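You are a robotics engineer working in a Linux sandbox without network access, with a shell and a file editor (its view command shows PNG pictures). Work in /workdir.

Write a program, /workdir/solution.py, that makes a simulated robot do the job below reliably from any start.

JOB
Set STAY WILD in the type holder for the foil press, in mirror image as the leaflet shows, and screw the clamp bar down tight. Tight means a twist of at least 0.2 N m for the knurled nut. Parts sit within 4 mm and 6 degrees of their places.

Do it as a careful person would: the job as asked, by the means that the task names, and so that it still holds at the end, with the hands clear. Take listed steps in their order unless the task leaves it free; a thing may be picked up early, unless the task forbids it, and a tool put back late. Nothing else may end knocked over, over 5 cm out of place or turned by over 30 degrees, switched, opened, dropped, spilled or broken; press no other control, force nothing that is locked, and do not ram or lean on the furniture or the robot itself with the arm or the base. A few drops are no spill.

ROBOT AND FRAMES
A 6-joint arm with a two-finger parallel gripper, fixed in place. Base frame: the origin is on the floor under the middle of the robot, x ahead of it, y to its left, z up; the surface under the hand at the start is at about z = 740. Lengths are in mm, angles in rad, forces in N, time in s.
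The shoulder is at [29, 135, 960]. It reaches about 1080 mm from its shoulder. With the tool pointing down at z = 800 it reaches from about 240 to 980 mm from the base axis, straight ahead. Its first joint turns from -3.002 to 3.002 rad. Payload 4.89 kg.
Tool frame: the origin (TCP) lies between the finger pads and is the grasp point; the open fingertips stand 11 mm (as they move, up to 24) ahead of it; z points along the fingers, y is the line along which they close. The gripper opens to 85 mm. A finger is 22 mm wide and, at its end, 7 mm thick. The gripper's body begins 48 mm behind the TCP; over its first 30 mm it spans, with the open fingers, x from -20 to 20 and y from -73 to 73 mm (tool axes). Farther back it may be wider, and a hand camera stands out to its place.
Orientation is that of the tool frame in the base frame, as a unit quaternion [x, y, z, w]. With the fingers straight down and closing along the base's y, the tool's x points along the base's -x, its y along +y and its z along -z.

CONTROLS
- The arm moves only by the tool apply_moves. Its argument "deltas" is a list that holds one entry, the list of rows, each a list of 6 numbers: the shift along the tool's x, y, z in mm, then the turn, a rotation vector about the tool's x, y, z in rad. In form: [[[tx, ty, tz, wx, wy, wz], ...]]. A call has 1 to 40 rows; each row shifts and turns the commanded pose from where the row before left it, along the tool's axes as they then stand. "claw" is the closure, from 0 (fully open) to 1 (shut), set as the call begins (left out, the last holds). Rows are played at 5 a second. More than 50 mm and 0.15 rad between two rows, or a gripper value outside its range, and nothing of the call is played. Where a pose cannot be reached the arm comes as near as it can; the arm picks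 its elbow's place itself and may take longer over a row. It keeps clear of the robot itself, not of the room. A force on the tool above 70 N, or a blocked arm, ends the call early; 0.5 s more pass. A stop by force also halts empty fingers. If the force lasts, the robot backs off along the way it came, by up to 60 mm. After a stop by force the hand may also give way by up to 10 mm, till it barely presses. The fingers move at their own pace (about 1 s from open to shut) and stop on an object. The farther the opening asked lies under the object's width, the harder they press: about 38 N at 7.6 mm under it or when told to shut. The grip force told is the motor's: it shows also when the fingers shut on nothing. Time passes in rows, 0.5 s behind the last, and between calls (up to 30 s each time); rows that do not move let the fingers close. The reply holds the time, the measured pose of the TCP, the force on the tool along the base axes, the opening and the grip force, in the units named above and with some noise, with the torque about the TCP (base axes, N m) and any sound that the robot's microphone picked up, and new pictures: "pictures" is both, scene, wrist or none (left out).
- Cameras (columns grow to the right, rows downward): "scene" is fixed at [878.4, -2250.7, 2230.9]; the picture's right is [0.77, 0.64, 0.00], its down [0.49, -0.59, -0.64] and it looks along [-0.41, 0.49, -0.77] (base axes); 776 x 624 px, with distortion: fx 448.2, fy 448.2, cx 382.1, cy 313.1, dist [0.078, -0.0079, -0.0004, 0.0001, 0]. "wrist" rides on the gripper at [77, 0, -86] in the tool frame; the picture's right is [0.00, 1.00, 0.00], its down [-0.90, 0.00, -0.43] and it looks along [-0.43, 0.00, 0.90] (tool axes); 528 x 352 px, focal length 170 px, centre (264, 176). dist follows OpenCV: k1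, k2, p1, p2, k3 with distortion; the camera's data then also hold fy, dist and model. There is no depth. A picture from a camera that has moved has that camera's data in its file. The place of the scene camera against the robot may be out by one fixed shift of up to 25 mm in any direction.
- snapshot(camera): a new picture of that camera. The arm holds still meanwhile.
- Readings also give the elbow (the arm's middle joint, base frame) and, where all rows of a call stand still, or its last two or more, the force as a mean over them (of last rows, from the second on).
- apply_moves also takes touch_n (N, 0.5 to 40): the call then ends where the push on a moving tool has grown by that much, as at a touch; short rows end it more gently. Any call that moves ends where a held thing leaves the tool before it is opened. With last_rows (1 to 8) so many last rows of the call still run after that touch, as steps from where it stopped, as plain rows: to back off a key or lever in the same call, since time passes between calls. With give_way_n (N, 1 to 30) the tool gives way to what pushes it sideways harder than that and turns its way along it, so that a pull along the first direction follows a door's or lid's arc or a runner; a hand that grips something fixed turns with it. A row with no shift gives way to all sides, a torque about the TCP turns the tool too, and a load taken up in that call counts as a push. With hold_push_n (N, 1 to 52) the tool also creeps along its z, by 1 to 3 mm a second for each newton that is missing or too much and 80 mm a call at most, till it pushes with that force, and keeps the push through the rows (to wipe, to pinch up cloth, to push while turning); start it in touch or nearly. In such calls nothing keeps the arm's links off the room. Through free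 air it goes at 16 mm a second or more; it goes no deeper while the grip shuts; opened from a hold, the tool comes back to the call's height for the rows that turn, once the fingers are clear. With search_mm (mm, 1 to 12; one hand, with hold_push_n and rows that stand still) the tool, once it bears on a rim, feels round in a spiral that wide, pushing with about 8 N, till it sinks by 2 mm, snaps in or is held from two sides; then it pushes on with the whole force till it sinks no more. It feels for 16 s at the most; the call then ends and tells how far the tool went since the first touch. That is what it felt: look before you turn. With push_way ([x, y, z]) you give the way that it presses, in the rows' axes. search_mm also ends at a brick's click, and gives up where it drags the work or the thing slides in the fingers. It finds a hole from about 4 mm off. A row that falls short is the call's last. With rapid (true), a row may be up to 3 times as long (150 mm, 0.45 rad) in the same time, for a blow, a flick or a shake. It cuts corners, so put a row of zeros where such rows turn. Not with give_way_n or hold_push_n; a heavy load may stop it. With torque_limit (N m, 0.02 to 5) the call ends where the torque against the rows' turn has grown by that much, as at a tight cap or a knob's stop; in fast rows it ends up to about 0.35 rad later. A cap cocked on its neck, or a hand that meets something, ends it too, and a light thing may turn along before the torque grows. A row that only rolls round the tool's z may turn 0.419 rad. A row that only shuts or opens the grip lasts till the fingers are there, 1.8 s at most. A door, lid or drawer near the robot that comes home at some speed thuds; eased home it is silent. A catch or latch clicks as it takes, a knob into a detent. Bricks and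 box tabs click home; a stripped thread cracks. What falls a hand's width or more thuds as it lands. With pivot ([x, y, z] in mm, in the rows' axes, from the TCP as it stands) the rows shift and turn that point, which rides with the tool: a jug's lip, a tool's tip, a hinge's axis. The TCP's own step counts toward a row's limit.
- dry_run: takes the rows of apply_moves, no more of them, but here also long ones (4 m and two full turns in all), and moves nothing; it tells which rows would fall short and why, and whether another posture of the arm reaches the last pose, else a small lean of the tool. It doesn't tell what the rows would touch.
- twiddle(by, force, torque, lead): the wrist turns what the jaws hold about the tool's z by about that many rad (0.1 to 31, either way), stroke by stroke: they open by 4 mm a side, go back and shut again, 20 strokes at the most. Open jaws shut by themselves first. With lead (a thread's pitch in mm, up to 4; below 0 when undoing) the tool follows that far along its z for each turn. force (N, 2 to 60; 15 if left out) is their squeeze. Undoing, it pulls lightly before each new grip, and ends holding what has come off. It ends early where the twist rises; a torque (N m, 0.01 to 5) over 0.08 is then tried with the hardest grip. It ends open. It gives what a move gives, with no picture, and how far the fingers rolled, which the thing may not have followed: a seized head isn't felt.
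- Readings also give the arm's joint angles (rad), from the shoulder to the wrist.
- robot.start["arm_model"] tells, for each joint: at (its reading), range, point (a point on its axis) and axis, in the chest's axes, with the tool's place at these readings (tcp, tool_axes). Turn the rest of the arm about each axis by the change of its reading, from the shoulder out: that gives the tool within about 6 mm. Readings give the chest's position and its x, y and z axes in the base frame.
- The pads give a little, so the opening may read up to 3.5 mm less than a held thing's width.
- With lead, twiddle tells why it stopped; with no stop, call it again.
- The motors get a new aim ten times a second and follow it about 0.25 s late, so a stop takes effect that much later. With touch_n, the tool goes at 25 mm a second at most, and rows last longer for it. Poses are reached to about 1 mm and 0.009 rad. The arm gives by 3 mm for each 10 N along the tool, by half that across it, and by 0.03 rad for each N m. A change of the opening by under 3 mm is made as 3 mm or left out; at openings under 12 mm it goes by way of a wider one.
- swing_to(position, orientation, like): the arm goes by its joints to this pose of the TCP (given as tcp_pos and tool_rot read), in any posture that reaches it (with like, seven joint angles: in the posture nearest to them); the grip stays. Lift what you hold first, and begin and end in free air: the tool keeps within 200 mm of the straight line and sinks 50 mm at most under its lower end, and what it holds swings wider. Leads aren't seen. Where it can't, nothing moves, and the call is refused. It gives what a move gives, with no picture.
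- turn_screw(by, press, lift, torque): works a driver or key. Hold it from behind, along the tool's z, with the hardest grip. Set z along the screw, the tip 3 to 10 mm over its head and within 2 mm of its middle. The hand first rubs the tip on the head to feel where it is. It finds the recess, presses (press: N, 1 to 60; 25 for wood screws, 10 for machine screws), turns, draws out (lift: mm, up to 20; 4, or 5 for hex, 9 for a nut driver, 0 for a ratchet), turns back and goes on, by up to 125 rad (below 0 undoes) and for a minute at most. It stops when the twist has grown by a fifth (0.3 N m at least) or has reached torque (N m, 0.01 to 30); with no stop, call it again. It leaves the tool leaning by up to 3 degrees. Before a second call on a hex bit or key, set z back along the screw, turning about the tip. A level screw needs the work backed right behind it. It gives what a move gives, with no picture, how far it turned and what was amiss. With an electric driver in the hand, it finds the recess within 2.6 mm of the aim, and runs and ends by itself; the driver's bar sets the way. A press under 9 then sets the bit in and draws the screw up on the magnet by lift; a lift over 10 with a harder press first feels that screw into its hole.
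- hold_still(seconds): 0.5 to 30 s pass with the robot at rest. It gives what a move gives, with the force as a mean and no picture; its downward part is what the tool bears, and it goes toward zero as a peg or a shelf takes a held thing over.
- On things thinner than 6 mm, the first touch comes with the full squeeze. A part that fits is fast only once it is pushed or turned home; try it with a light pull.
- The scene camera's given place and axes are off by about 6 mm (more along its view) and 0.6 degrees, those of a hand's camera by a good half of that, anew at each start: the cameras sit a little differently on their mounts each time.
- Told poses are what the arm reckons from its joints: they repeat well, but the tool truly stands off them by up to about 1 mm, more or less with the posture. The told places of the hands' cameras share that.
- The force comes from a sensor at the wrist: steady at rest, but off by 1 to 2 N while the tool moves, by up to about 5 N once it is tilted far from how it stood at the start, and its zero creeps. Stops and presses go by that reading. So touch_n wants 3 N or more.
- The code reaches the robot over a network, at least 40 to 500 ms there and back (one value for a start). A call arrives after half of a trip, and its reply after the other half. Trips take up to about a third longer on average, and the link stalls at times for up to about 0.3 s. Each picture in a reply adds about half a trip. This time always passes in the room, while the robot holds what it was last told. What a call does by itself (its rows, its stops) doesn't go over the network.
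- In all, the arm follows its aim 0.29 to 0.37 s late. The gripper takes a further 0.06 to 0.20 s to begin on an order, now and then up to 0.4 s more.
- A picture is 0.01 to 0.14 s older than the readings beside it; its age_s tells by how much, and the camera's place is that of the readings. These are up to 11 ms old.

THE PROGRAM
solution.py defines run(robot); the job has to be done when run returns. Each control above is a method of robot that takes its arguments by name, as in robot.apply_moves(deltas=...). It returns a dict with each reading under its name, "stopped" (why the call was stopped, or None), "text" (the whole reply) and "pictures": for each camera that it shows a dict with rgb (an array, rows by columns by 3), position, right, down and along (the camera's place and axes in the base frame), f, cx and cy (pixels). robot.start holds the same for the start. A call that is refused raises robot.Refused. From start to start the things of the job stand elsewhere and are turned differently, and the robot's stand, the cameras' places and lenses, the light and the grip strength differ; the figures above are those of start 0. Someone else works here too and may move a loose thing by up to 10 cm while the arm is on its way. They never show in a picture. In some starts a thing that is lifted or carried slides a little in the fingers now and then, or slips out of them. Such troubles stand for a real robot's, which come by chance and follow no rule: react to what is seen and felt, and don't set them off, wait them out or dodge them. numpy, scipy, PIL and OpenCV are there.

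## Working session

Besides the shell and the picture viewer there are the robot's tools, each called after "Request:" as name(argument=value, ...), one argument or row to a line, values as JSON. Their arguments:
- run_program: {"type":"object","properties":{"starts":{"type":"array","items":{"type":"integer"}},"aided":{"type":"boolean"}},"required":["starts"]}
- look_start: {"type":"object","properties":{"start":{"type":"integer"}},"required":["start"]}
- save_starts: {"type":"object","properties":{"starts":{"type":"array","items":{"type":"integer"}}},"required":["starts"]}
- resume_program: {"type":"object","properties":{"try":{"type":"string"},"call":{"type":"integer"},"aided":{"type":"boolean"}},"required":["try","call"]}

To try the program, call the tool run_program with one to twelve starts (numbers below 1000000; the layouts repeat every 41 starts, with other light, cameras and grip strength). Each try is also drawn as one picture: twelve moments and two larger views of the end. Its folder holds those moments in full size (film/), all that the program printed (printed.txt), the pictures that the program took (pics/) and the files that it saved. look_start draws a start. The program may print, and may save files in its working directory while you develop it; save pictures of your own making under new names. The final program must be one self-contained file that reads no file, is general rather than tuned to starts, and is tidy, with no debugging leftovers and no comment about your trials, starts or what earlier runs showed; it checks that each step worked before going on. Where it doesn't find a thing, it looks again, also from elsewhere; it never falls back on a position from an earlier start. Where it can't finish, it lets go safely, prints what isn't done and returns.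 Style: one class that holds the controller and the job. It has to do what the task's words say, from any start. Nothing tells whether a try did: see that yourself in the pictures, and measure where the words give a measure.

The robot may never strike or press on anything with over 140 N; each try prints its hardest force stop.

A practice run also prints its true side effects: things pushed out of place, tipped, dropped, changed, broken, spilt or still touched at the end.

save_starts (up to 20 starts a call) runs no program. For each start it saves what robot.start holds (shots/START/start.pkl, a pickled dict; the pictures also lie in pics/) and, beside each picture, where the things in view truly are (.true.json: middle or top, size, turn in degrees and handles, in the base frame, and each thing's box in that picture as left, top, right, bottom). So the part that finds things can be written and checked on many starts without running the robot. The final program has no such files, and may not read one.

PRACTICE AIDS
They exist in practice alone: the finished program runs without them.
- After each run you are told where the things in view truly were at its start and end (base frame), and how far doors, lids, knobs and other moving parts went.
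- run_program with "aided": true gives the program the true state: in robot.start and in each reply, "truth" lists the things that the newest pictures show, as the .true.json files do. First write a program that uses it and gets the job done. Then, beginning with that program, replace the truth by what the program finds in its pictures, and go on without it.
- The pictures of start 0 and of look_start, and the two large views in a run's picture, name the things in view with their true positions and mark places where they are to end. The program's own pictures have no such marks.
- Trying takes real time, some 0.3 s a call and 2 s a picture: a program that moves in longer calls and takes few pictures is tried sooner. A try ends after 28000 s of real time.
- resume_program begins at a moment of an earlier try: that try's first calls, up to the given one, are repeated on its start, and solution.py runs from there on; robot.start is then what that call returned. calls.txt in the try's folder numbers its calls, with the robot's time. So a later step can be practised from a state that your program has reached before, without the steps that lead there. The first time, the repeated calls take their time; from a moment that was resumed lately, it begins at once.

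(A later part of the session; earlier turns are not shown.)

```bash
cd /workdir/dev/src; cat c_core.py
```

```text
class TypeSetter:
    """The controller and the job."""

    def __init__(self, robot):
        self.robot = robot
        self.shoulder = np.add(robot.start['chest position'], robot.start['arm_model']['point'][0])
        self.mount_error = np.eye(4)
        self.white = np.zeros(len(CHANNELS))
        self.furniture = [make_part(TABLE_TOP, shift(z=TABLE), 'table')]
        self.holder, self.holder_pictures = None, []
        self.parts = []
        self.done = []
        self.held = self.in_doubt = None
        self.read(robot.start)
        self.lens = self.picture_of(robot.start).lens

    # ------------------------------------------------------------ moving

    def read(self, reply):
        self.reply = reply
        self.tool = shift(*reply['tcp_pos']) @ turn(*Rotation.from_quat(reply['tool_rot']).as_rotvec())
        self.opening = reply['grip_width']

    def wrist_of(self, tool):
        """For poses of the tool: the first joint's angle, the wrist's middle link, and its end from the shoulder."""
        along = tool[..., :3, 2]
        wrist = tool[..., :3, 3] - 242 * along - self.shoulder
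        swing = np.arctan2(wrist[..., 1], wrist[..., 0]) - np.arcsin(134 / np.maximum(length(wrist[..., :2]), 134))
        link = unit(np.cross(along, heading(swing + np.pi / 2)))
        return swing, link, wrist - 100 * link

    def posture(self, tool):
        """For poses of the tool: the first joint's angle, the reach that is left, and the last joint's angle."""
        across, along = tool[..., :3, 0], tool[..., :3, 2]
        swing, link, forearm_end = self.wrist_of(tool)
        slack = 817 - np.hypot((forearm_end * heading(swing)).sum(-1), forearm_end[..., 2])
        roll = np.arctan2((np.cross(across, link) * along).sum(-1), -(link * across).sum(-1))
        return swing, slack, roll

    def reachable(self, tool, spare=4.0):
        _, slack, roll = self.posture(tool)
        return (slack > spare) & (np.abs(roll) < 2.95)

    def leaned(self, tool, pivot, most):
        """The tool leaned outwards about a point by as little as brings it within reach."""
        for angle in np.arange(0, most + 0.005, 0.01):
            pose = swung(tool, pivot, angle * heading(self.bearing(pivot) - np.pi / 2))
            if self.posture(pose)[1] > 4.5:
                break
        return pose

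    def bearing(self, point):
        return np.arctan2(point[1] - self.shoulder[1], point[0] - self.shoulder[0])

    def line(self, start, end, step):
        """Poses on a straight way, which rolls the hand the way round that its last joint allows."""
        (swing, _, roll), (end_swing, _, end_roll) = self.posture(start), self.posture(end)
        spin = end_roll - roll - (end_swing - swing)
        lean = twist(end @ inverse(start @ turn(z=spin)))[3:]
        way = end[:3, 3] - start[:3, 3]
        count = int(np.ceil(max(length(way) / step, (abs(spin) + length(lean)) / 0.14, 1e-3)))
        return [placed(turn(*lean * share) @ start @ turn(z=spin * share), start[:3, 3] + share * way)
                for share in np.arange(1, count + 1) / count]

    def move(self, *stops, step=45.0, opening=None, look=False, **options):
        """Moves through some poses and eases into the last. Returns a picture from there if asked to look."""
        poses = [self.tool]
        for stop in stops:
            poses += self.line(poses[-1], stop, step)
        rows = [twist(inverse(a) @ b) for a, b in zip(poses, poses[1:])]
        if rows and (length(rows[-1][:3]) > 6 or length(rows[-1][3:]) > 0.03):
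            poses[-1:-1] = [poses[-2] @ untwist(rows[-1] * share) for share in (0.6, 0.87, 0.97)]
            rows = [twist(inverse(a) @ b) for a, b in zip(poses, poses[1:])]
        rows = [row.tolist() for row in rows] + [[0.0] * 6] * (look or not rows)
        if opening is not None:
            options['claw'] = float(np.clip(1 - opening / FULL_OPENING, 0, 1))
        for first in range(0, len(rows), 40):
            pictures = 'wrist' if look and first + 40 >= len(rows) else 'none'
            self.read(self.robot.apply_moves(deltas=[rows[first:first + 40]], pictures=pictures, **options))
            if self.held and self.opening < self.held.width - 4:
                raise Mishap('the part slipped out of the fingers')
            if self.reply['stopped'] and 'touch_n' not in options:
                raise Mishap(self.reply['stopped'])
            if self.reply['stopped']:
                break
        return self.picture() if look else None

    def feel(self, target, step=4.0, force=4.0, **options):
        """Moves slowly to a pose, and tells whether something was touched on the way."""
        self.move(target, step=step, touch_n=force, **options)
        return bool(self.reply['stopped'])

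    # ------------------------------------------------------------ keeping clear

    def obstacles(self, *but):
        fixtures = [self.holder, make_part(STUDS, self.holder.pose, 'studs')] if self.holder else []
        return [part for part in self.furniture + fixtures + self.parts if not any(part is other for other in but)]

    def clearance(self, balls, obstacles, enough=20.0):
        """The least gap between balls (x, y, z, radius) and obstacles, beyond the obstacles' margins."""
        gap = enough
        for part in obstacles:
            centres, boxes = carry(inverse(part.pose), balls[:, :3]), part.shape.boxes
            bounds = np.array([[boxes[:, 0].min(0), boxes[:, 1].max(0)]])
            near = box_distance(centres, bounds) - balls[:, 3] - part.shape.margin < gap
            if near.any():
                gap = min(gap, (box_distance(centres[near], boxes) - balls[near, 3]).min() - part.shape.margin)
        return gap

    def swept(self, tools, opening, load=None):
        """The hand at some poses, with its load and the end of the forearm, as balls in the base frame."""
        balls = hand_balls(round(opening))
        if load:
            balls = np.vstack([balls, np.c_[carry(load.pose, load.shape.points), np.zeros(len(load.shape.points))]])
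        centres = carry(np.array(tools), balls[:, :3]).reshape(-1, 3)
        swing, _, forearm_end = self.wrist_of(np.array(tools))
        joints = np.vstack([self.shoulder + forearm_end - side * heading(swing + np.pi / 2) for side in (0, 67, 134)])
        return np.vstack([np.c_[centres, np.tile(balls[:, 3], len(tools))], np.c_[joints, np.full(len(joints), 65)]])

    def route(self, target, opening):
        """Stops on the way to a pose that keep the hand and its load clear of everything known."""
        def aside(tool, height, pull):
            inwards = -pull * heading(self.bearing(tool[:3, 3]))
            return shift(*inwards + max(0, height - tool[2, 3]) * UP) @ tool

        def gap(tools):
            return self.clearance(self.swept(tools, opening, self.held), obstacles)

        obstacles = self.obstacles()
        wanted = min(8, gap([self.tool]) - 1, gap([target]) - 1)
        low, top = sorted((self.tool[2, 3], target[2, 3]))
        best = None
        for rise, pull in sorted(itertools.product((low - top, 0, 25, 60, 110, 170), (0, 40, 100, 180)),
                                 key=lambda way: max(way[0], -1) + 0.5 * way[1]):
            stops = [aside(self.tool, top + rise, pull), aside(target, top + rise, pull), target]
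            stops = [stop for stop in stops[:2] if min(apart(stop, end)[0] for end in (self.tool, target)) > 1] + [target]
            tools = [tool for start, end in zip([self.tool] + stops, stops) for tool in self.line(start, end, 12)]
            merit = min(gap(tools) - wanted, self.posture(np.array(tools))[1].min())
            if best is None or merit > best[0]:
                best = merit, stops
            if merit >= 0:
                break
        return best[1]

    def travel(self, target, opening=None, look=False):
        """Goes to a pose in free air by a clear route."""
        widest = max(self.opening, opening or 0)
        if opening is not None and self.clearance(self.swept([self.tool], widest), self.obstacles()) < 0:
            self.move(shift(z=40) @ self.tool)
        return self.move(*self.route(target, widest), opening=opening, look=look)

    # ------------------------------------------------------------ seeing

    def picture_of(self, reply):
        shot = reply['pictures']['wrist']
        lens = SimpleNamespace(f=shot['f'], centre=np.array([shot['cx'], shot['cy']]) - 0.5, size=shot['rgb'].shape[:2])
        axes = Rotation.from_matrix(np.stack([shot['right'], shot['down'], shot['along']], 1))
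        camera = shift(*shot['position']) @ turn(*axes.as_rotvec())
        free = free_pixels(lens, camera_mount() @ self.mount_error, self.opening)
        return SimpleNamespace(rgb=shot['rgb'].astype(np.float32), lens=lens, camera=camera, free=free, tool=self.tool)

    def picture(self):
        if 'wrist' not in (self.reply.get('pictures') or {}):
            self.read(self.robot.apply_moves(deltas=[[[0.0] * 6]], pictures='wrist'))
        return self.picture_of(self.reply)

    def camera(self, picture):
        return picture.camera @ self.mount_error

    def colours(self, rgb):
        """The colour channels along the first axis, with the table's grey as zero."""
        return np.moveaxis(channels_of(rgb) - self.white, -1, 0).astype(np.float32)

    def unhidden(self, eye, points, covers):
        """Which points no part hides from the eye."""
        seen = np.ones(len(points), bool)
        for part in covers:
            local = carry(inverse(part.pose), np.vstack([eye, points]))
            seen &= ray_entry(local[0], local[1:] - local[0], part.shape.boxes + [[0.15], [-0.15]]).min(1) > 1
        return seen

    def measure_edges(self, picture, part, reach, covers, creases):
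        """Seeks a part's edges in a picture, up to reach pixels from where its pose puts them.

        Each row tells for one point of an edge: the miss, its weight, whether it is on a mark or on
        a crease, and how it changes with the part's pose and with the camera's mount.
        """
        shape, camera = part.shape, self.camera(picture)
        view = inverse(camera) @ part.pose
        eye = inverse(view)[:3, 3]
        points = carry(view, shape.points)
        pixels = project(picture.lens, points)
        marked = shape.rises.any(1)
        zoom = np.clip(0.85 * picture.lens.f / np.maximum(np.median(points[:, 2]), 20), 1, 3)
        index = np.flatnonzero((points[:, 2] > 20) & (sample(picture.free, pixels) > 3 + zoom * reach / 2)
                               & (~marked | (unit(eye - shape.points)[:, 2] > 0.25)))
        index = index[self.unhidden(camera[:3, 3], carry(part.pose, shape.points[index]), [part, *covers])]
        points, pixels, marked = points[index], pixels[index], marked[index]
        along = unit(project(picture.lens, points + 0.1 * shape.tangents[index] @ view[:3, :3].T) - pixels)
        normals = along[:, ::-1] * (1, -1)

        def coloured(at):
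            rays = np.c_[(at - picture.lens.centre) / picture.lens.f, np.ones(len(at))] @ view[:3, :3]
            entry = ray_entry(eye, rays, shape.boxes)
            return 1.0 * (np.isfinite(entry.min(1)) & (entry.argmin(1) < shape.coloured))

        rises = project(picture.lens, points + 0.1 * shape.rises[index] @ view[:3, :3].T) - pixels
        sides = np.where(marked, np.sign((rises * normals).sum(1)),
                         coloured(pixels + 0.3 * normals) - coloured(pixels - 0.3 * normals))
        sides *= shape.channels[index] != ANY
        use = (sides != 0) | marked | creases
        if not use.any():
            return np.zeros((0, 16))
        index, points, pixels, along, normals, sides, marked = (
            values[use] for values in (index, points, pixels, along, normals, sides, marked))

        offsets = np.arange(-reach - 1.5, reach + 1.6, 0.5)
        probes = pixels[:, None] + zoom * offsets[:, None] * normals[:, None]
        profiles = sum(sample(picture.rgb, probes + side * along[:, None]) for side in (-0.6, 0.6)) / 2
        contrast = length(profiles[:, 4:] - profiles[:, :-4]) / (profiles.mean((1, 2)) + 20)[:, None]
        levels = (np.log(profiles + 6) * CHANNELS[shape.channels[index], None]).sum(-1) * sides[:, None]
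        signed = np.sqrt(contrast * np.maximum(levels[:, 4:] - levels[:, :-4], 0))
        response = np.where(sides[:, None] != 0, signed, 0.6 * contrast)
        before, here, after = response[:, :-2], response[:, 1:-1], response[:, 2:]
        offsets = offsets[3:-3]
        crests = here * (here >= before) * (here > after)
        best = np.arange(len(index)), (crests * np.exp(-0.7 * (offsets / reach) ** 2)).argmax(1)
        bend = np.minimum(before[best] - 2 * here[best] + after[best], -1e-6)
        misses = offsets[best[1]] + np.clip(0.25 * (before[best] - after[best]) / bend, -0.25, 0.25)
        slopes = np.c_[normals, -(normals * points[:, :2]).sum(1) / points[:, 2]] * picture.lens.f / points[:, 2:] / zoom
        turned = slopes @ view[:3, :3]
        return np.c_[misses, ramp(crests[best], 0.05, 0.25), marked, (sides == 0) & ~marked,
                     turned, np.cross(shape.points[index], turned), -slopes, -np.cross(points, slopes)]

    def fit_together(self, sightings, reaches, covers=(), creases=False, calibrate=False):
        """Parts with their poses fitted to pictures, and with the share of their edges that these bear out.

        A sighting is (part, pictures, give); give says how far each degree of freedom may stray.
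        To calibrate, the camera's mount is fitted too.
        """
        fits = [make_part(part.shape, part.pose, part.name) for part, _, _ in sightings]
        gives = [give for _, _, give in sightings] + [np.repeat([5, 0.01] if calibrate else [1e-6, 1e-6], 3)]
        stiffness = np.concatenate(gives) ** -2.0
        for reach in reaches:
            found = [np.vstack([self.measure_edges(picture, fit, reach, covers, creases) for picture in pictures])
                     for fit, (_, pictures, _) in zip(fits, sightings)]
            owners = np.repeat(np.arange(len(fits)), [len(edges) for edges in found])
            misses, weights, marked, crease, *slopes = np.vstack(found).T
            slopes = np.vstack([np.multiply(slopes[:6], owners == k) for k in range(len(fits))] + slopes[6:]).T
            strayed = np.concatenate([twist(inverse(part.pose) @ fit.pose) for fit, (part, _, _) in zip(fits, sightings)]
                                     + [twist(self.mount_error) * calibrate])
            step = np.zeros(len(stiffness))
            for _ in range(3):
                trust = weights * (1 - 0.7 * crease) / (1 + (3 * (misses - slopes @ step) / reach) ** 2)
                step = np.linalg.solve(slopes.T * trust @ slopes + np.diag(stiffness),
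                                       slopes.T @ (trust * misses) - stiffness * strayed)
            if calibrate:
                self.mount_error = self.mount_error @ untwist(step[-6:])
            agree = weights * np.exp(-((misses - slopes @ step) / 0.9) ** 2)
            for k, fit in enumerate(fits):
                fit.pose = fit.pose @ untwist(step[6 * k:6 * k + 6])
                kinds = [(owners == k) & kind for kind in (crease == 0, marked == 1, crease == 1)]
                fit.support, fit.mark_support, fit.crease_support = (agree[kind].sum() / (kind.sum() + 3) for kind in kinds)
                fit.count = kinds[0].sum()
        return fits

    def fit(self, part, pictures, give, reaches=(4, 2.5, 1.5, 1.5), **options):
        return self.fit_together([(part, pictures, give)], reaches, **options)[0]
```

```bash
cd /workdir/dev/src; cat d_survey.py e_spots.py f_ident.py
```

```text
    # ------------------------------------------------------------ mapping the table

    def overlook(self, bearing, radius, height):
        """A picture of the table, taken at a bearing and a radius from the arm's first joint."""
        camera = pointing_down(bearing + np.pi) @ turn(y=-0.25) @ camera_mount()
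        position = self.shoulder * (1, 1, 0) + radius * heading(bearing) + (TABLE + height) * UP
        return self.travel(placed(camera, position) @ inverse(camera_mount()), FULL_OPENING, look=True)

    def map_frame(self, bearing):
        return shift(*self.shoulder[:2], TABLE) @ turn(z=bearing) @ shift(300, -MAP_SIZE[0] * MAP_PIXEL / 2)

    def top_view(self, pictures, frame, height, slant=1.7, prepare=None):
        """The median of pictures that are laid flat onto a level some height above the table."""
        rows, columns = np.indices(MAP_SIZE) * MAP_PIXEL
        grid = carry(frame, np.dstack([columns, rows, np.full(MAP_SIZE, height)])).astype(np.float32)
        layers = []
        for picture in pictures:
            camera = self.camera(picture).astype(np.float32)
            rays = grid - camera[:3, 3]
            points = rays @ camera[:3, :3]
            pixels = project(picture.lens, points)
            layer = sample(picture.rgb, pixels)
            layer = prepare(layer) if prepare else layer
            layer[(sample(picture.free, pixels) < 7) | (length(rays[..., :2]) > -slant * rays[..., 2])] = np.nan
            layers.append(layer)
        layers = np.sort(layers, 0)
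        middle = np.maximum(np.isfinite(layers).sum(0, keepdims=True) - 1, 0) // 2
        return np.nan_to_num(np.take_along_axis(layers, middle, 0)[0])

    def match_rail(self, pictures, bearing):
        frame = self.map_frame(bearing)
        red = ramp(self.colours(self.top_view(pictures, frame, RAIL_TOP, slant=2.5))[RED], 0.35, 0.7)
        flanks = np.vstack([patch(-130, 130, 11, 21), patch(-130, 130, -21, -11)])
        ends = np.vstack([patch(138, 165, -5, 5), patch(-165, -138, -5, 5)])
        return match_pattern(frame, [(red, patch(-128, 128, -3, 3), 1), (red, flanks, -1), (red, ends, -0.5)], True)

    def find_rail(self):
        """Looks round until the holder's red rail lies ahead, and returns the rail's pose."""
        first = self.bearing(self.tool[:3, 3])
        for offset in (0, 0.6, -0.6, 1.2, -1.2, 1.8, -1.8):
            bearing = np.clip(first + offset, -2.4, 2.4)
            for _ in range(3):
                rail, score = self.match_rail([self.overlook(bearing, 540, 420)], bearing)
                if score < 0.4:
                    break
                if score > 0.75 and abs(self.bearing(rail[:3, 3]) - bearing) < 0.3:
                    return rail
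                bearing = self.bearing(rail[:3, 3])
        raise RuntimeError('the type holder was not found')

    def fit_holder(self, rail, pictures, calibrate):
        """Fits the holder to its rail, on that side of the rail where its other edges show."""
        offset = shift(y=-HOLDER.boxes[0, :, 1].mean())
        sides = [make_part(HOLDER, rail @ turn(z=yaw) @ offset, 'holder') for yaw in (0, np.pi)]
        sides = [self.fit(side, pictures, LEVEL, (9, 6, 4, 2.5, 1.5), calibrate=calibrate) for side in sides]
        sides = [self.fit(side, pictures, LEVEL / 1000, (1.5,), creases=True) for side in sides]
        holder = max(sides, key=lambda side: side.crease_support)
        return self.fit(holder, pictures, LEVEL, (2, 1.5, 1.5), calibrate=calibrate)

    def find_holder(self):
        """Finds the holder, and calibrates the hand camera by looking at it with the hand turned all ways."""
        for _ in range(3):
            rail = self.find_rail()
            bearing = self.bearing(rail[:3, 3])
            pictures = [self.picture()]
            for k, roll in enumerate(np.radians((-155, -100, -40, 40, 100, 155))):
                position = rail[:3, 3] - 40 * heading(bearing) + (95, 150)[k % 2] * UP
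                pictures.append(self.travel(placed(pointing_down(bearing + np.pi + roll), position), look=True))
            holder = self.fit_holder(rail, pictures, calibrate=True)
            if holder.support > 0.6:
                self.holder, self.holder_pictures = holder, pictures
                return
            self.mount_error = np.eye(4)
        raise RuntimeError('the type holder could not be measured')

    def match_furniture(self, pictures, frame):
        """The boards, the leaflet and the tote, as far as they show."""
        low, middle, high = (self.colours(self.top_view(pictures, frame, z)) for z in (BOARD_HEIGHT, 26, 58))
        found = []
        wood = ramp(low[BRASS], 0.12, 0.24) + ramp(low[BLUE], 0.3, 0.5)
        around = np.array([point for point in patch(-144, 144, -114, 114, 3) if (np.abs(point) > (132, 102)).any()])
        within = np.array([point for point in patch(-128, 128, -98, 98, 3) if (np.abs(point) > (116, 86)).any()])
        for _ in range(2):
            pose, score = match_pattern(frame, [(wood, within, 1), (wood, around, -1)], True)
            if score > 0.55:
                found.append(make_part(BOARD, pose, 'board'))
                corners = carry(inverse(frame) @ pose, np.array([(-1, -1, 0), (1, -1, 0), (1, 1, 0), (-1, 1, 0)]) * (125, 95, 0))
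                cv2.fillConvexPoly(wood, np.round(corners[:, :2] / MAP_PIXEL).astype(np.int32), 0)

        def stripe(start, end, half):
            return np.vstack([np.linspace(start, end, 60) + (0, side) for side in (-half, 0, half)]) * (1, np.sin(LEAFLET_LEAN))

        red, blue = ramp(middle[RED], 0.3, 0.7), ramp(high[BLUE], 0.3, 0.7)
        pose, score = match_pattern(frame, [
            (red, stripe((8, 30.5), (192, 30.5), 3), 0.3), (red, stripe((-184, 53), (-28, 26), 3), 0.2),
            (blue, stripe((9, 65.5), (192, 65.5), 7), 0.3), (blue, stripe((-176, 80), (-26, 55), 6), 0.2),
            (red, patch(-20, 2, 8, 22), -0.1), (red, patch(198, 220, 8, 22), -0.1)])
        if score > 0.45:
            found.append(make_part(LEAFLET, pose @ turn(x=np.pi / 2 - LEAFLET_LEAN), 'leaflet'))
        self.note('leaflet', score)

        edges = ramp(self.top_view(pictures, frame, TOTE_HEIGHT, 2.2, edge_strength)[..., 0], 0.01, 0.06)
        cloth = ramp(np.maximum(high[BRASS] - 0.45, -high[RED] - 0.08), 0, 0.15)

        def rim(grow):
            sides = [patch(x, x + 0.1, -200, 200) for x in (-122 - grow, 122 + grow)]
            return np.vstack(sides + [patch(-95, 95, y, y + 0.1) for y in (-227 - grow, 227 + grow)])

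        pose, score = match_pattern(frame, [(edges, rim(0), 1), (edges, rim(7), -0.5), (edges, rim(-7), -0.5),
                                            (cloth, patch(-100, 100, -200, 200, 5), 0.7), (cloth, rim(12), -0.7)], True)
        self.note('tote', score)
        if score > 0.3:
            found.append(make_part(TOTE, pose, 'tote'))
        return found

    def note(self, *words):
        pass

    def on_open_table(self, point):
        """Whether a point is within reach and not on the leaflet or in the tote."""
        tall = [part for part in self.furniture if part.shape is TOTE or part.shape is LEAFLET]
        return (330 < length(point[:2] - self.shoulder[:2]) < 1100
                and self.clearance(np.array([[*point[:2], TABLE + 15, 0]]), tall) > 0)

    def ground(self, point):
        """The height of the table or board under a point."""
        boards = [part for part in self.furniture if part.shape is BOARD]
        return TABLE + BOARD_HEIGHT * (self.clearance(np.array([[*point[:2], TABLE + 4, 0]]), boards) < -2)

    def spots(self, frame, score, floor):
        """The places on the open table where a map peaks."""
        points = [carry(frame, np.r_[peak * MAP_PIXEL, 0][None])[0] for peak in peaks(score, floor, 13)]
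        return [np.r_[point[:2], self.ground(point)] for point in points if self.on_open_table(point)]

    def nut_spots(self, pictures, frame, colours):
        """Places that look like a nut, a grey disc with a dark hole, the likeliest first."""
        radii = length(np.moveaxis(np.indices((23, 23)) - 11, 0, -1)) * MAP_PIXEL

        def mean(layer, inner, outer):
            kernel = ((radii >= inner) & (radii < outer)).astype(np.float32)
            return cv2.filter2D(layer, -1, kernel / kernel.sum())

        grey = 1 - ramp(np.abs(colours[[RED, BRASS, BLUE]]).max(0), 0.12, 0.3)
        wood = ramp(colours[BRASS], 0.12, 0.24)
        edges = ramp(self.top_view(pictures, frame, 25, prepare=edge_strength)[..., 0], 0.005, 0.04)
        hole = ramp(mean(colours[BRIGHT], 6, 10) - mean(colours[BRIGHT], 0, 3), 0, 0.25)
        return self.spots(frame, mean(grey, 0, 10) * (mean(wood, 15, 21) + 0.5 * hole + 0.5 * mean(edges, 0, 14)), 0.3)

    def survey(self):
        """Maps the table from a fan of views. Returns where blocks and nuts seem to lie, and the bar's pose."""
        bearing = self.bearing(self.holder.pose[:3, 3])
        side = np.copysign(1, self.bearing(self.tool[:3, 3]) - bearing)
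        pictures = [self.overlook(bearing + side * offset, 540, 420) for offset in np.linspace(0.9, -0.9, 6)]
        pictures += [self.overlook(bearing + side * offset, 660, 280) for offset in np.linspace(-0.72, 0.72, 7)]
        return self.digest(pictures)

    def digest(self, pictures):
        frame = self.map_frame(self.bearing(self.holder.pose[:3, 3]))
        top = self.top_view(pictures, frame, 22)
        beside = np.vstack([patch(-130, 130, 45, 70), patch(-130, 130, -70, -45)])
        beside = carry(inverse(frame) @ self.holder.pose, np.c_[beside, np.zeros(len(beside))])
        self.white = np.median(channels_of(sample(top, beside[:, :2] / MAP_PIXEL)), 0)
        self.furniture[1:] = max(self.match_furniture(pictures, frame), self.furniture[1:], key=len)
        colours = self.colours(top)

        brass = cv2.GaussianBlur(ramp(colours[BRASS], 0.5, 0.75), (0, 0), 3.5)
        blue = ramp(colours[BLUE], 0.35, 0.7)
        flanks = np.vstack([patch(-126, 126, 17, 27), patch(-126, 126, -27, -17)])
        ends = np.vstack([patch(130, 145, -12, 12), patch(-145, -130, -12, 12)])
        bar, _ = match_pattern(frame, [(blue, patch(-124, 124, -10, 10), 1), (blue, flanks, -1), (blue, ends, -0.5)], True)
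        return self.spots(frame, brass, 0.3), self.nut_spots(pictures, frame, colours), bar

    # ------------------------------------------------------------ close looks

    def shows(self, picture, point):
        """Whether a picture shows a point and its surroundings closely, and from above."""
        camera = self.camera(picture)
        ray = camera[:3, 3] - point
        pixel = project(picture.lens, carry(inverse(camera), point[None]))
        return (length(ray) < 215 and ray[2] > 0.72 * length(ray) and sample(picture.free, pixel)[0] > 26
                and self.unhidden(camera[:3, 3], point[None], self.furniture)[0])

    def look_closely(self, point, pictures, count=3):
        """Pictures of a point from different sides: those of the list that show it, and new ones, which join the list."""
        bearing = self.bearing(point)
        lens_free = free_pixels(self.lens, camera_mount(), FULL_OPENING)
        cameras = []
        for roll, lean, height in itertools.product((0, 0.9, -0.9, 1.8, -1.8, 2.7, -2.7), (0, 0.25, 0.5), (140, 175)):
            camera = turn(z=bearing) @ turn(y=-lean) @ pointing_down(np.pi + roll) @ camera_mount()
            cameras += [placed(camera, point + (*offset, height))
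                        for offset in np.vstack([ring(radius, 8, start=bearing, end=bearing + 2 * np.pi) for radius in (35, 75)])]
        views = [SimpleNamespace(camera=camera @ inverse(self.mount_error), lens=self.lens, free=lens_free,
                                 tool=camera @ inverse(camera_mount())) for camera in cameras]
        views = [view for view in views if self.reachable(view.tool, 12) and self.shows(view, point)]

        def direction(view):
            return unit(view.camera[:3, 3] - point)

        def novelty(view, others):
            return min([length(direction(view) - direction(other)) for other in others] + [0.65])

        good = []
        for picture in reversed(pictures):
            if self.shows(picture, point) and novelty(picture, good) > 0.3:
                good.append(picture)
        obstacles = self.obstacles()
        while len(good) < count and views:
            def cost(view):
                distance, angle = apart(self.tool, view.tool)
                return distance / 400 + angle / 2 + length(view.camera[:3, 3] - point) / 100 - 5 * novelty(view, good)

            views.sort(key=cost)
            while views and self.clearance(self.swept([views[0].tool], FULL_OPENING), obstacles) < 6:
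                views.pop(0)
            if views:
                pictures.append(self.travel(views.pop(0).tool, FULL_OPENING, look=True))
                good.append(pictures[-1])
        return good[:count + 1]

    # ------------------------------------------------------------ telling what lies where

    def outline_planes(self, picture, point):
        """Planes (normal, offset) through the camera that touch the patch of brass seen near a point."""
        camera = self.camera(picture)
        rows, columns = np.indices(picture.lens.size)
        rays = unit(np.dstack([(np.dstack([columns, rows]) - picture.lens.centre) / picture.lens.f, np.ones(rows.shape)]))
        miss = length(np.cross(rays, carry(inverse(camera), point[None])[0]))
        brass = (self.colours(picture.rgb)[BRASS] > 0.47) & (picture.free > 3) & (miss < 48)
        _, labels = cv2.connectedComponents(brass.astype(np.uint8))
        votes = np.bincount(labels.ravel(), (brass * np.exp(-(miss / 14) ** 2)).ravel())
        if votes.max() < 15:
            return np.zeros((0, 4))
        inside = labels == votes.argmax()
        ahead = unit(rays[inside].mean(0))
        right = unit(np.cross((0, 1, 0), ahead))
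        sideways = ring(1, 16) @ np.array([right, np.cross(ahead, right)])
        slopes = rays[inside] @ sideways.T / (rays[inside] @ ahead)[:, None]
        whole = (picture.free[inside] > 5)[slopes.argmax(0)] & (miss[inside] < 46)[slopes.argmax(0)]
        normals = unit(sideways - slopes.max(0)[:, None] * ahead)[whole] @ camera[:3, :3].T
        return np.c_[normals, normals @ camera[:3, 3]]

    def block_guesses(self, planes, point, letter, firmness):
        """Poses that make a block touch its outline's planes, each with its misfit; firmness keeps them level."""
        shape = block_shape(letter)
        corners = np.vstack([list(itertools.product(*box.T)) for box in shape.boxes]
                            + [[(x, y, BLOCK_HEIGHT) for x in shape.boxes[0, :, 0] * 0.6 for y in (-15, 7)]]) - shape.middle
        sides = [turn(), turn(y=np.pi / 2), turn(y=-np.pi / 2), turn(x=np.pi / 2), turn(x=np.pi)]
        turns = Rotation.from_matrix([(turn(z=yaw) @ side)[:3, :3] for side in sides for yaw in np.arange(12) * np.pi / 6])
        places, strayed = np.tile(point, (len(turns), 1)), np.zeros((len(turns), 6))
        stiffness = np.array([1e-4, 1e-4, 1e-3, firmness, firmness, 3])
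        for tolerance in (8, 5, 3, 2, 1.5, 1.5):
            spokes = corners @ turns.as_matrix().transpose(0, 2, 1)
            touching = np.take_along_axis(spokes, (planes[:, :3] @ spokes.transpose(0, 2, 1)).argmax(2)[..., None], 1)
            misses = planes[:, 3] - ((touching + places[:, None]) * planes[:, :3]).sum(-1)
            slopes = np.dstack([np.broadcast_to(planes[:, :3], touching.shape), np.cross(touching, planes[:, :3])])
            weighted = slopes.transpose(0, 2, 1) / (1 + (misses[:, None] / tolerance) ** 2)
            steps = np.linalg.solve(weighted @ slopes + np.diag(stiffness),
                                    weighted @ misses[..., None] - (stiffness * strayed)[..., None])[..., 0]
            places, turns, strayed = places + steps[:, :3], Rotation.from_rotvec(steps[:, 3:]) * turns, strayed + steps
        lowest = places[:, 2] + spokes[..., 2].min(1)
        misfits = (np.log1p((misses / 1.2) ** 2).mean(1) + np.repeat([0, 0.1, 0.1, 0.25, 0.25], 12)
                   + 0.01 * np.maximum(np.abs(lowest - TABLE - 4) - 6, 0) ** 2)
        guesses = []
        for k in np.argsort(misfits)[:20]:
            pose = shift(*places[k]) @ turn(*turns[k].as_rotvec()) @ shift(*-shape.middle)
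            if all(apart(pose, guess.pose)[1] > 0.25 for _, guess in guesses):
                guesses.append((misfits[k], make_part(shape, pose, letter)))
        return guesses[:3]

    def fit_resting(self, part, pictures, reaches=(5, 3, 2, 1.5), **options):
        """Fits a part that lies flat on one of its sides, unless the pictures show that it leans."""
        loose = self.fit(part, pictures, LOOSE, reaches, **options)
        flat = levelled(min(loose, part, key=lean_of))
        flat = self.fit(flat, pictures, sliding_give(flat.pose[2, :3], 10), reaches, **options)
        return loose if lean_of(loose) > 0.14 and loose.support > flat.support + 0.03 else flat

    def read_block(self, point, pictures, letters):
        """For each letter the best fit of its block to what lies at a point, with the evidence for it."""
        planes = np.vstack([self.outline_planes(picture, point) for picture in pictures] + [np.zeros((0, 4))])
        if len(planes) < 20:
            return {}
        guesses = [guess for letter in letters for firmness in (40, 4000)
                   for guess in self.block_guesses(planes, point, letter, firmness)]
        least = min(misfit for misfit, _ in guesses)
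        best = {}
        for misfit, guess in guesses:
            if misfit < least + 0.6:
                fit = self.fit_resting(guess, pictures)
                hover = np.abs(lowest_of(fit) - TABLE - np.array([0, BOARD_HEIGHT])).min()
                fit.evidence = (fit.count * (fit.support - 0.35) / len(pictures) + 20 * (least - misfit)
                                + 30 * max(fit.mark_support - 0.5, 0) - 3 * max(hover - 1, 0))
                best[fit.name] = max(fit, best.get(fit.name, fit), key=lambda other: other.evidence)
        return best

    def read_nut(self, point, pictures):
        """The nut that lies at a point, if there is one."""
        guesses = [make_part(NUT, shift(*point[:2] + offset, self.ground(point))) for offset in [(0, 0), *ring(6, 5)]]
        nut = max((self.fit_resting(guess, pictures, (6, 4, 2.5, 1.5)) for guess in guesses), key=lambda fit: fit.support)
        self.note('nut', point, nut.pose[:3, 3], nut.support, lean_of(nut))
        return nut if nut.support > 0.37 else None

    def read_bar(self, pose):
        """The bar that lies at about a pose on the map, if there is one."""
        guesses = [make_part(BAR, shift(z=height) @ pose, 'bar') for height in (0, 8, 16)]
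        ends = carry(guesses[1].pose, np.array([(-100, 0, 8), (100, 0, 8)]))
        pictures = [picture for end in ends for picture in self.look_closely(end, [], 2)]
        if not pictures:
            return None
        fits = [self.fit(guess, pictures, LOOSE, (9, 6, 4, 2.5, 1.5)) for guess in guesses]
        bar = max(fits, key=lambda fit: fit.support)
        self.note('bar', bar.pose[:3, 3], bar.support, lean_of(bar))
        return bar if bar.support > 0.4 else None

    def known(self, name):
        return next((part for part in self.parts if part.name == name), None)

    def forget(self, part):
        self.parts = [other for other in self.parts if other is not part]

    def add_block(self, readings):
        """Notes a newly read block, and gives each loose block the letter that suits it best, all considered."""
        letters = [letter for letter in LINE if letter not in self.done]
        best = max(readings.values(), key=lambda fit: fit.evidence, default=None)
        if best is None or best.evidence < 4:
            return
        self.parts.append(make_part(best.shape, best.pose))
        self.parts[-1].readings = readings
        blocks = [part for part in self.parts if hasattr(part, 'readings')]
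        evidence = [[block.readings[letter].evidence if letter in block.readings else -50 for letter in letters]
                    for block in blocks]
        chosen = dict(zip(*linear_sum_assignment(np.array(evidence), maximize=True)))
        for k, block in enumerate(blocks):
            fit = block.readings.get(letters[chosen[k]]) if k in chosen else None
            if fit is None:
                block.name = None
            elif fit.name != block.name:
                block.shape, block.pose, block.name = fit.shape, fit.pose, fit.name

    def recalibrate(self, readings, pictures):
        """Refines the camera's mount, and the holder with it, on blocks whose letters read clearly."""
        fits = [max(reading.values(), key=lambda fit: fit.evidence) for reading in readings if reading]
        sightings = [(fit, [picture for picture in pictures if self.shows(picture, middle_of(fit))], LOOSE)
                     for fit in fits if fit.mark_support > 0.5 and fit.pose[2, 2] > 0.8]
        sightings = [sighting for sighting in sightings if sighting[1]]
        self.holder = self.fit_together([(self.holder, self.holder_pictures, sliding_give(UP, 1.0)), *sightings],
                                        (3, 2.5, 2, 1.5, 1.5), calibrate=True)[0]
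        self.note('recal', len(sightings), self.holder.pose[:3, 3], self.holder.support, twist(self.mount_error) * [1, 1, 1, 100, 100, 100])

    def take_stock(self):
        """Maps the table, forgets the loose parts that are gone, and looks closely at what is new."""
        def near(part, point, distance):
            return length(middle_of(part)[:2] - point[:2]) < distance

        block_spots, nut_spots, bar_pose = self.survey()
        for part in [part for part in self.parts if part.name not in self.done]:
            spots = [bar_pose[:3, 3]] if part.shape is BAR else nut_spots if part.shape is NUT else block_spots
            if part.name is None or not any(near(part, spot, 22) for spot in spots):
                self.forget(part)
        letters = [letter for letter in LINE if letter not in self.done]
        block_spots = [spot for spot in block_spots if letters and not any(near(part, spot, 22) for part in self.parts)]
        block_spots.sort(key=lambda spot: abs(self.bearing(spot) - self.bearing(self.tool[:3, 3])))
        lumps = [make_part(LUMP, shift(*spot)) for spot in block_spots + nut_spots[:2]]
        self.parts += lumps
        pictures = []
        views = [(spot + 12 * UP, self.look_closely(spot + 12 * UP, pictures)) for spot in block_spots]
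        if len(views) > 4:
            self.recalibrate([self.read_block(*view, letters) for view in views], pictures)
        self.parts = [part for part in self.parts if part.shape is not LUMP]
        for view in views:
            self.add_block(self.read_block(*view, letters))
        for spot in nut_spots[:7]:
            missing = [name for name in NUTS if not self.known(name)]
            if missing and not any(near(part, spot, 20) for part in self.parts):
                nut = self.read_nut(spot, self.look_closely(spot + 12 * UP, pictures))
                if nut and not any(near(part, middle_of(nut), 18) for part in self.parts):
                    self.parts.append(make_part(NUT, nut.pose, missing[0]))
        if not self.known('bar'):
            self.parts += [bar for bar in [self.read_bar(bar_pose)] if bar]
        self.note('stock', [(p.name, middle_of(p).round(1), round(float(np.degrees(np.arccos(min(1, p.pose[2, 2])))))) for p in self.parts])
```

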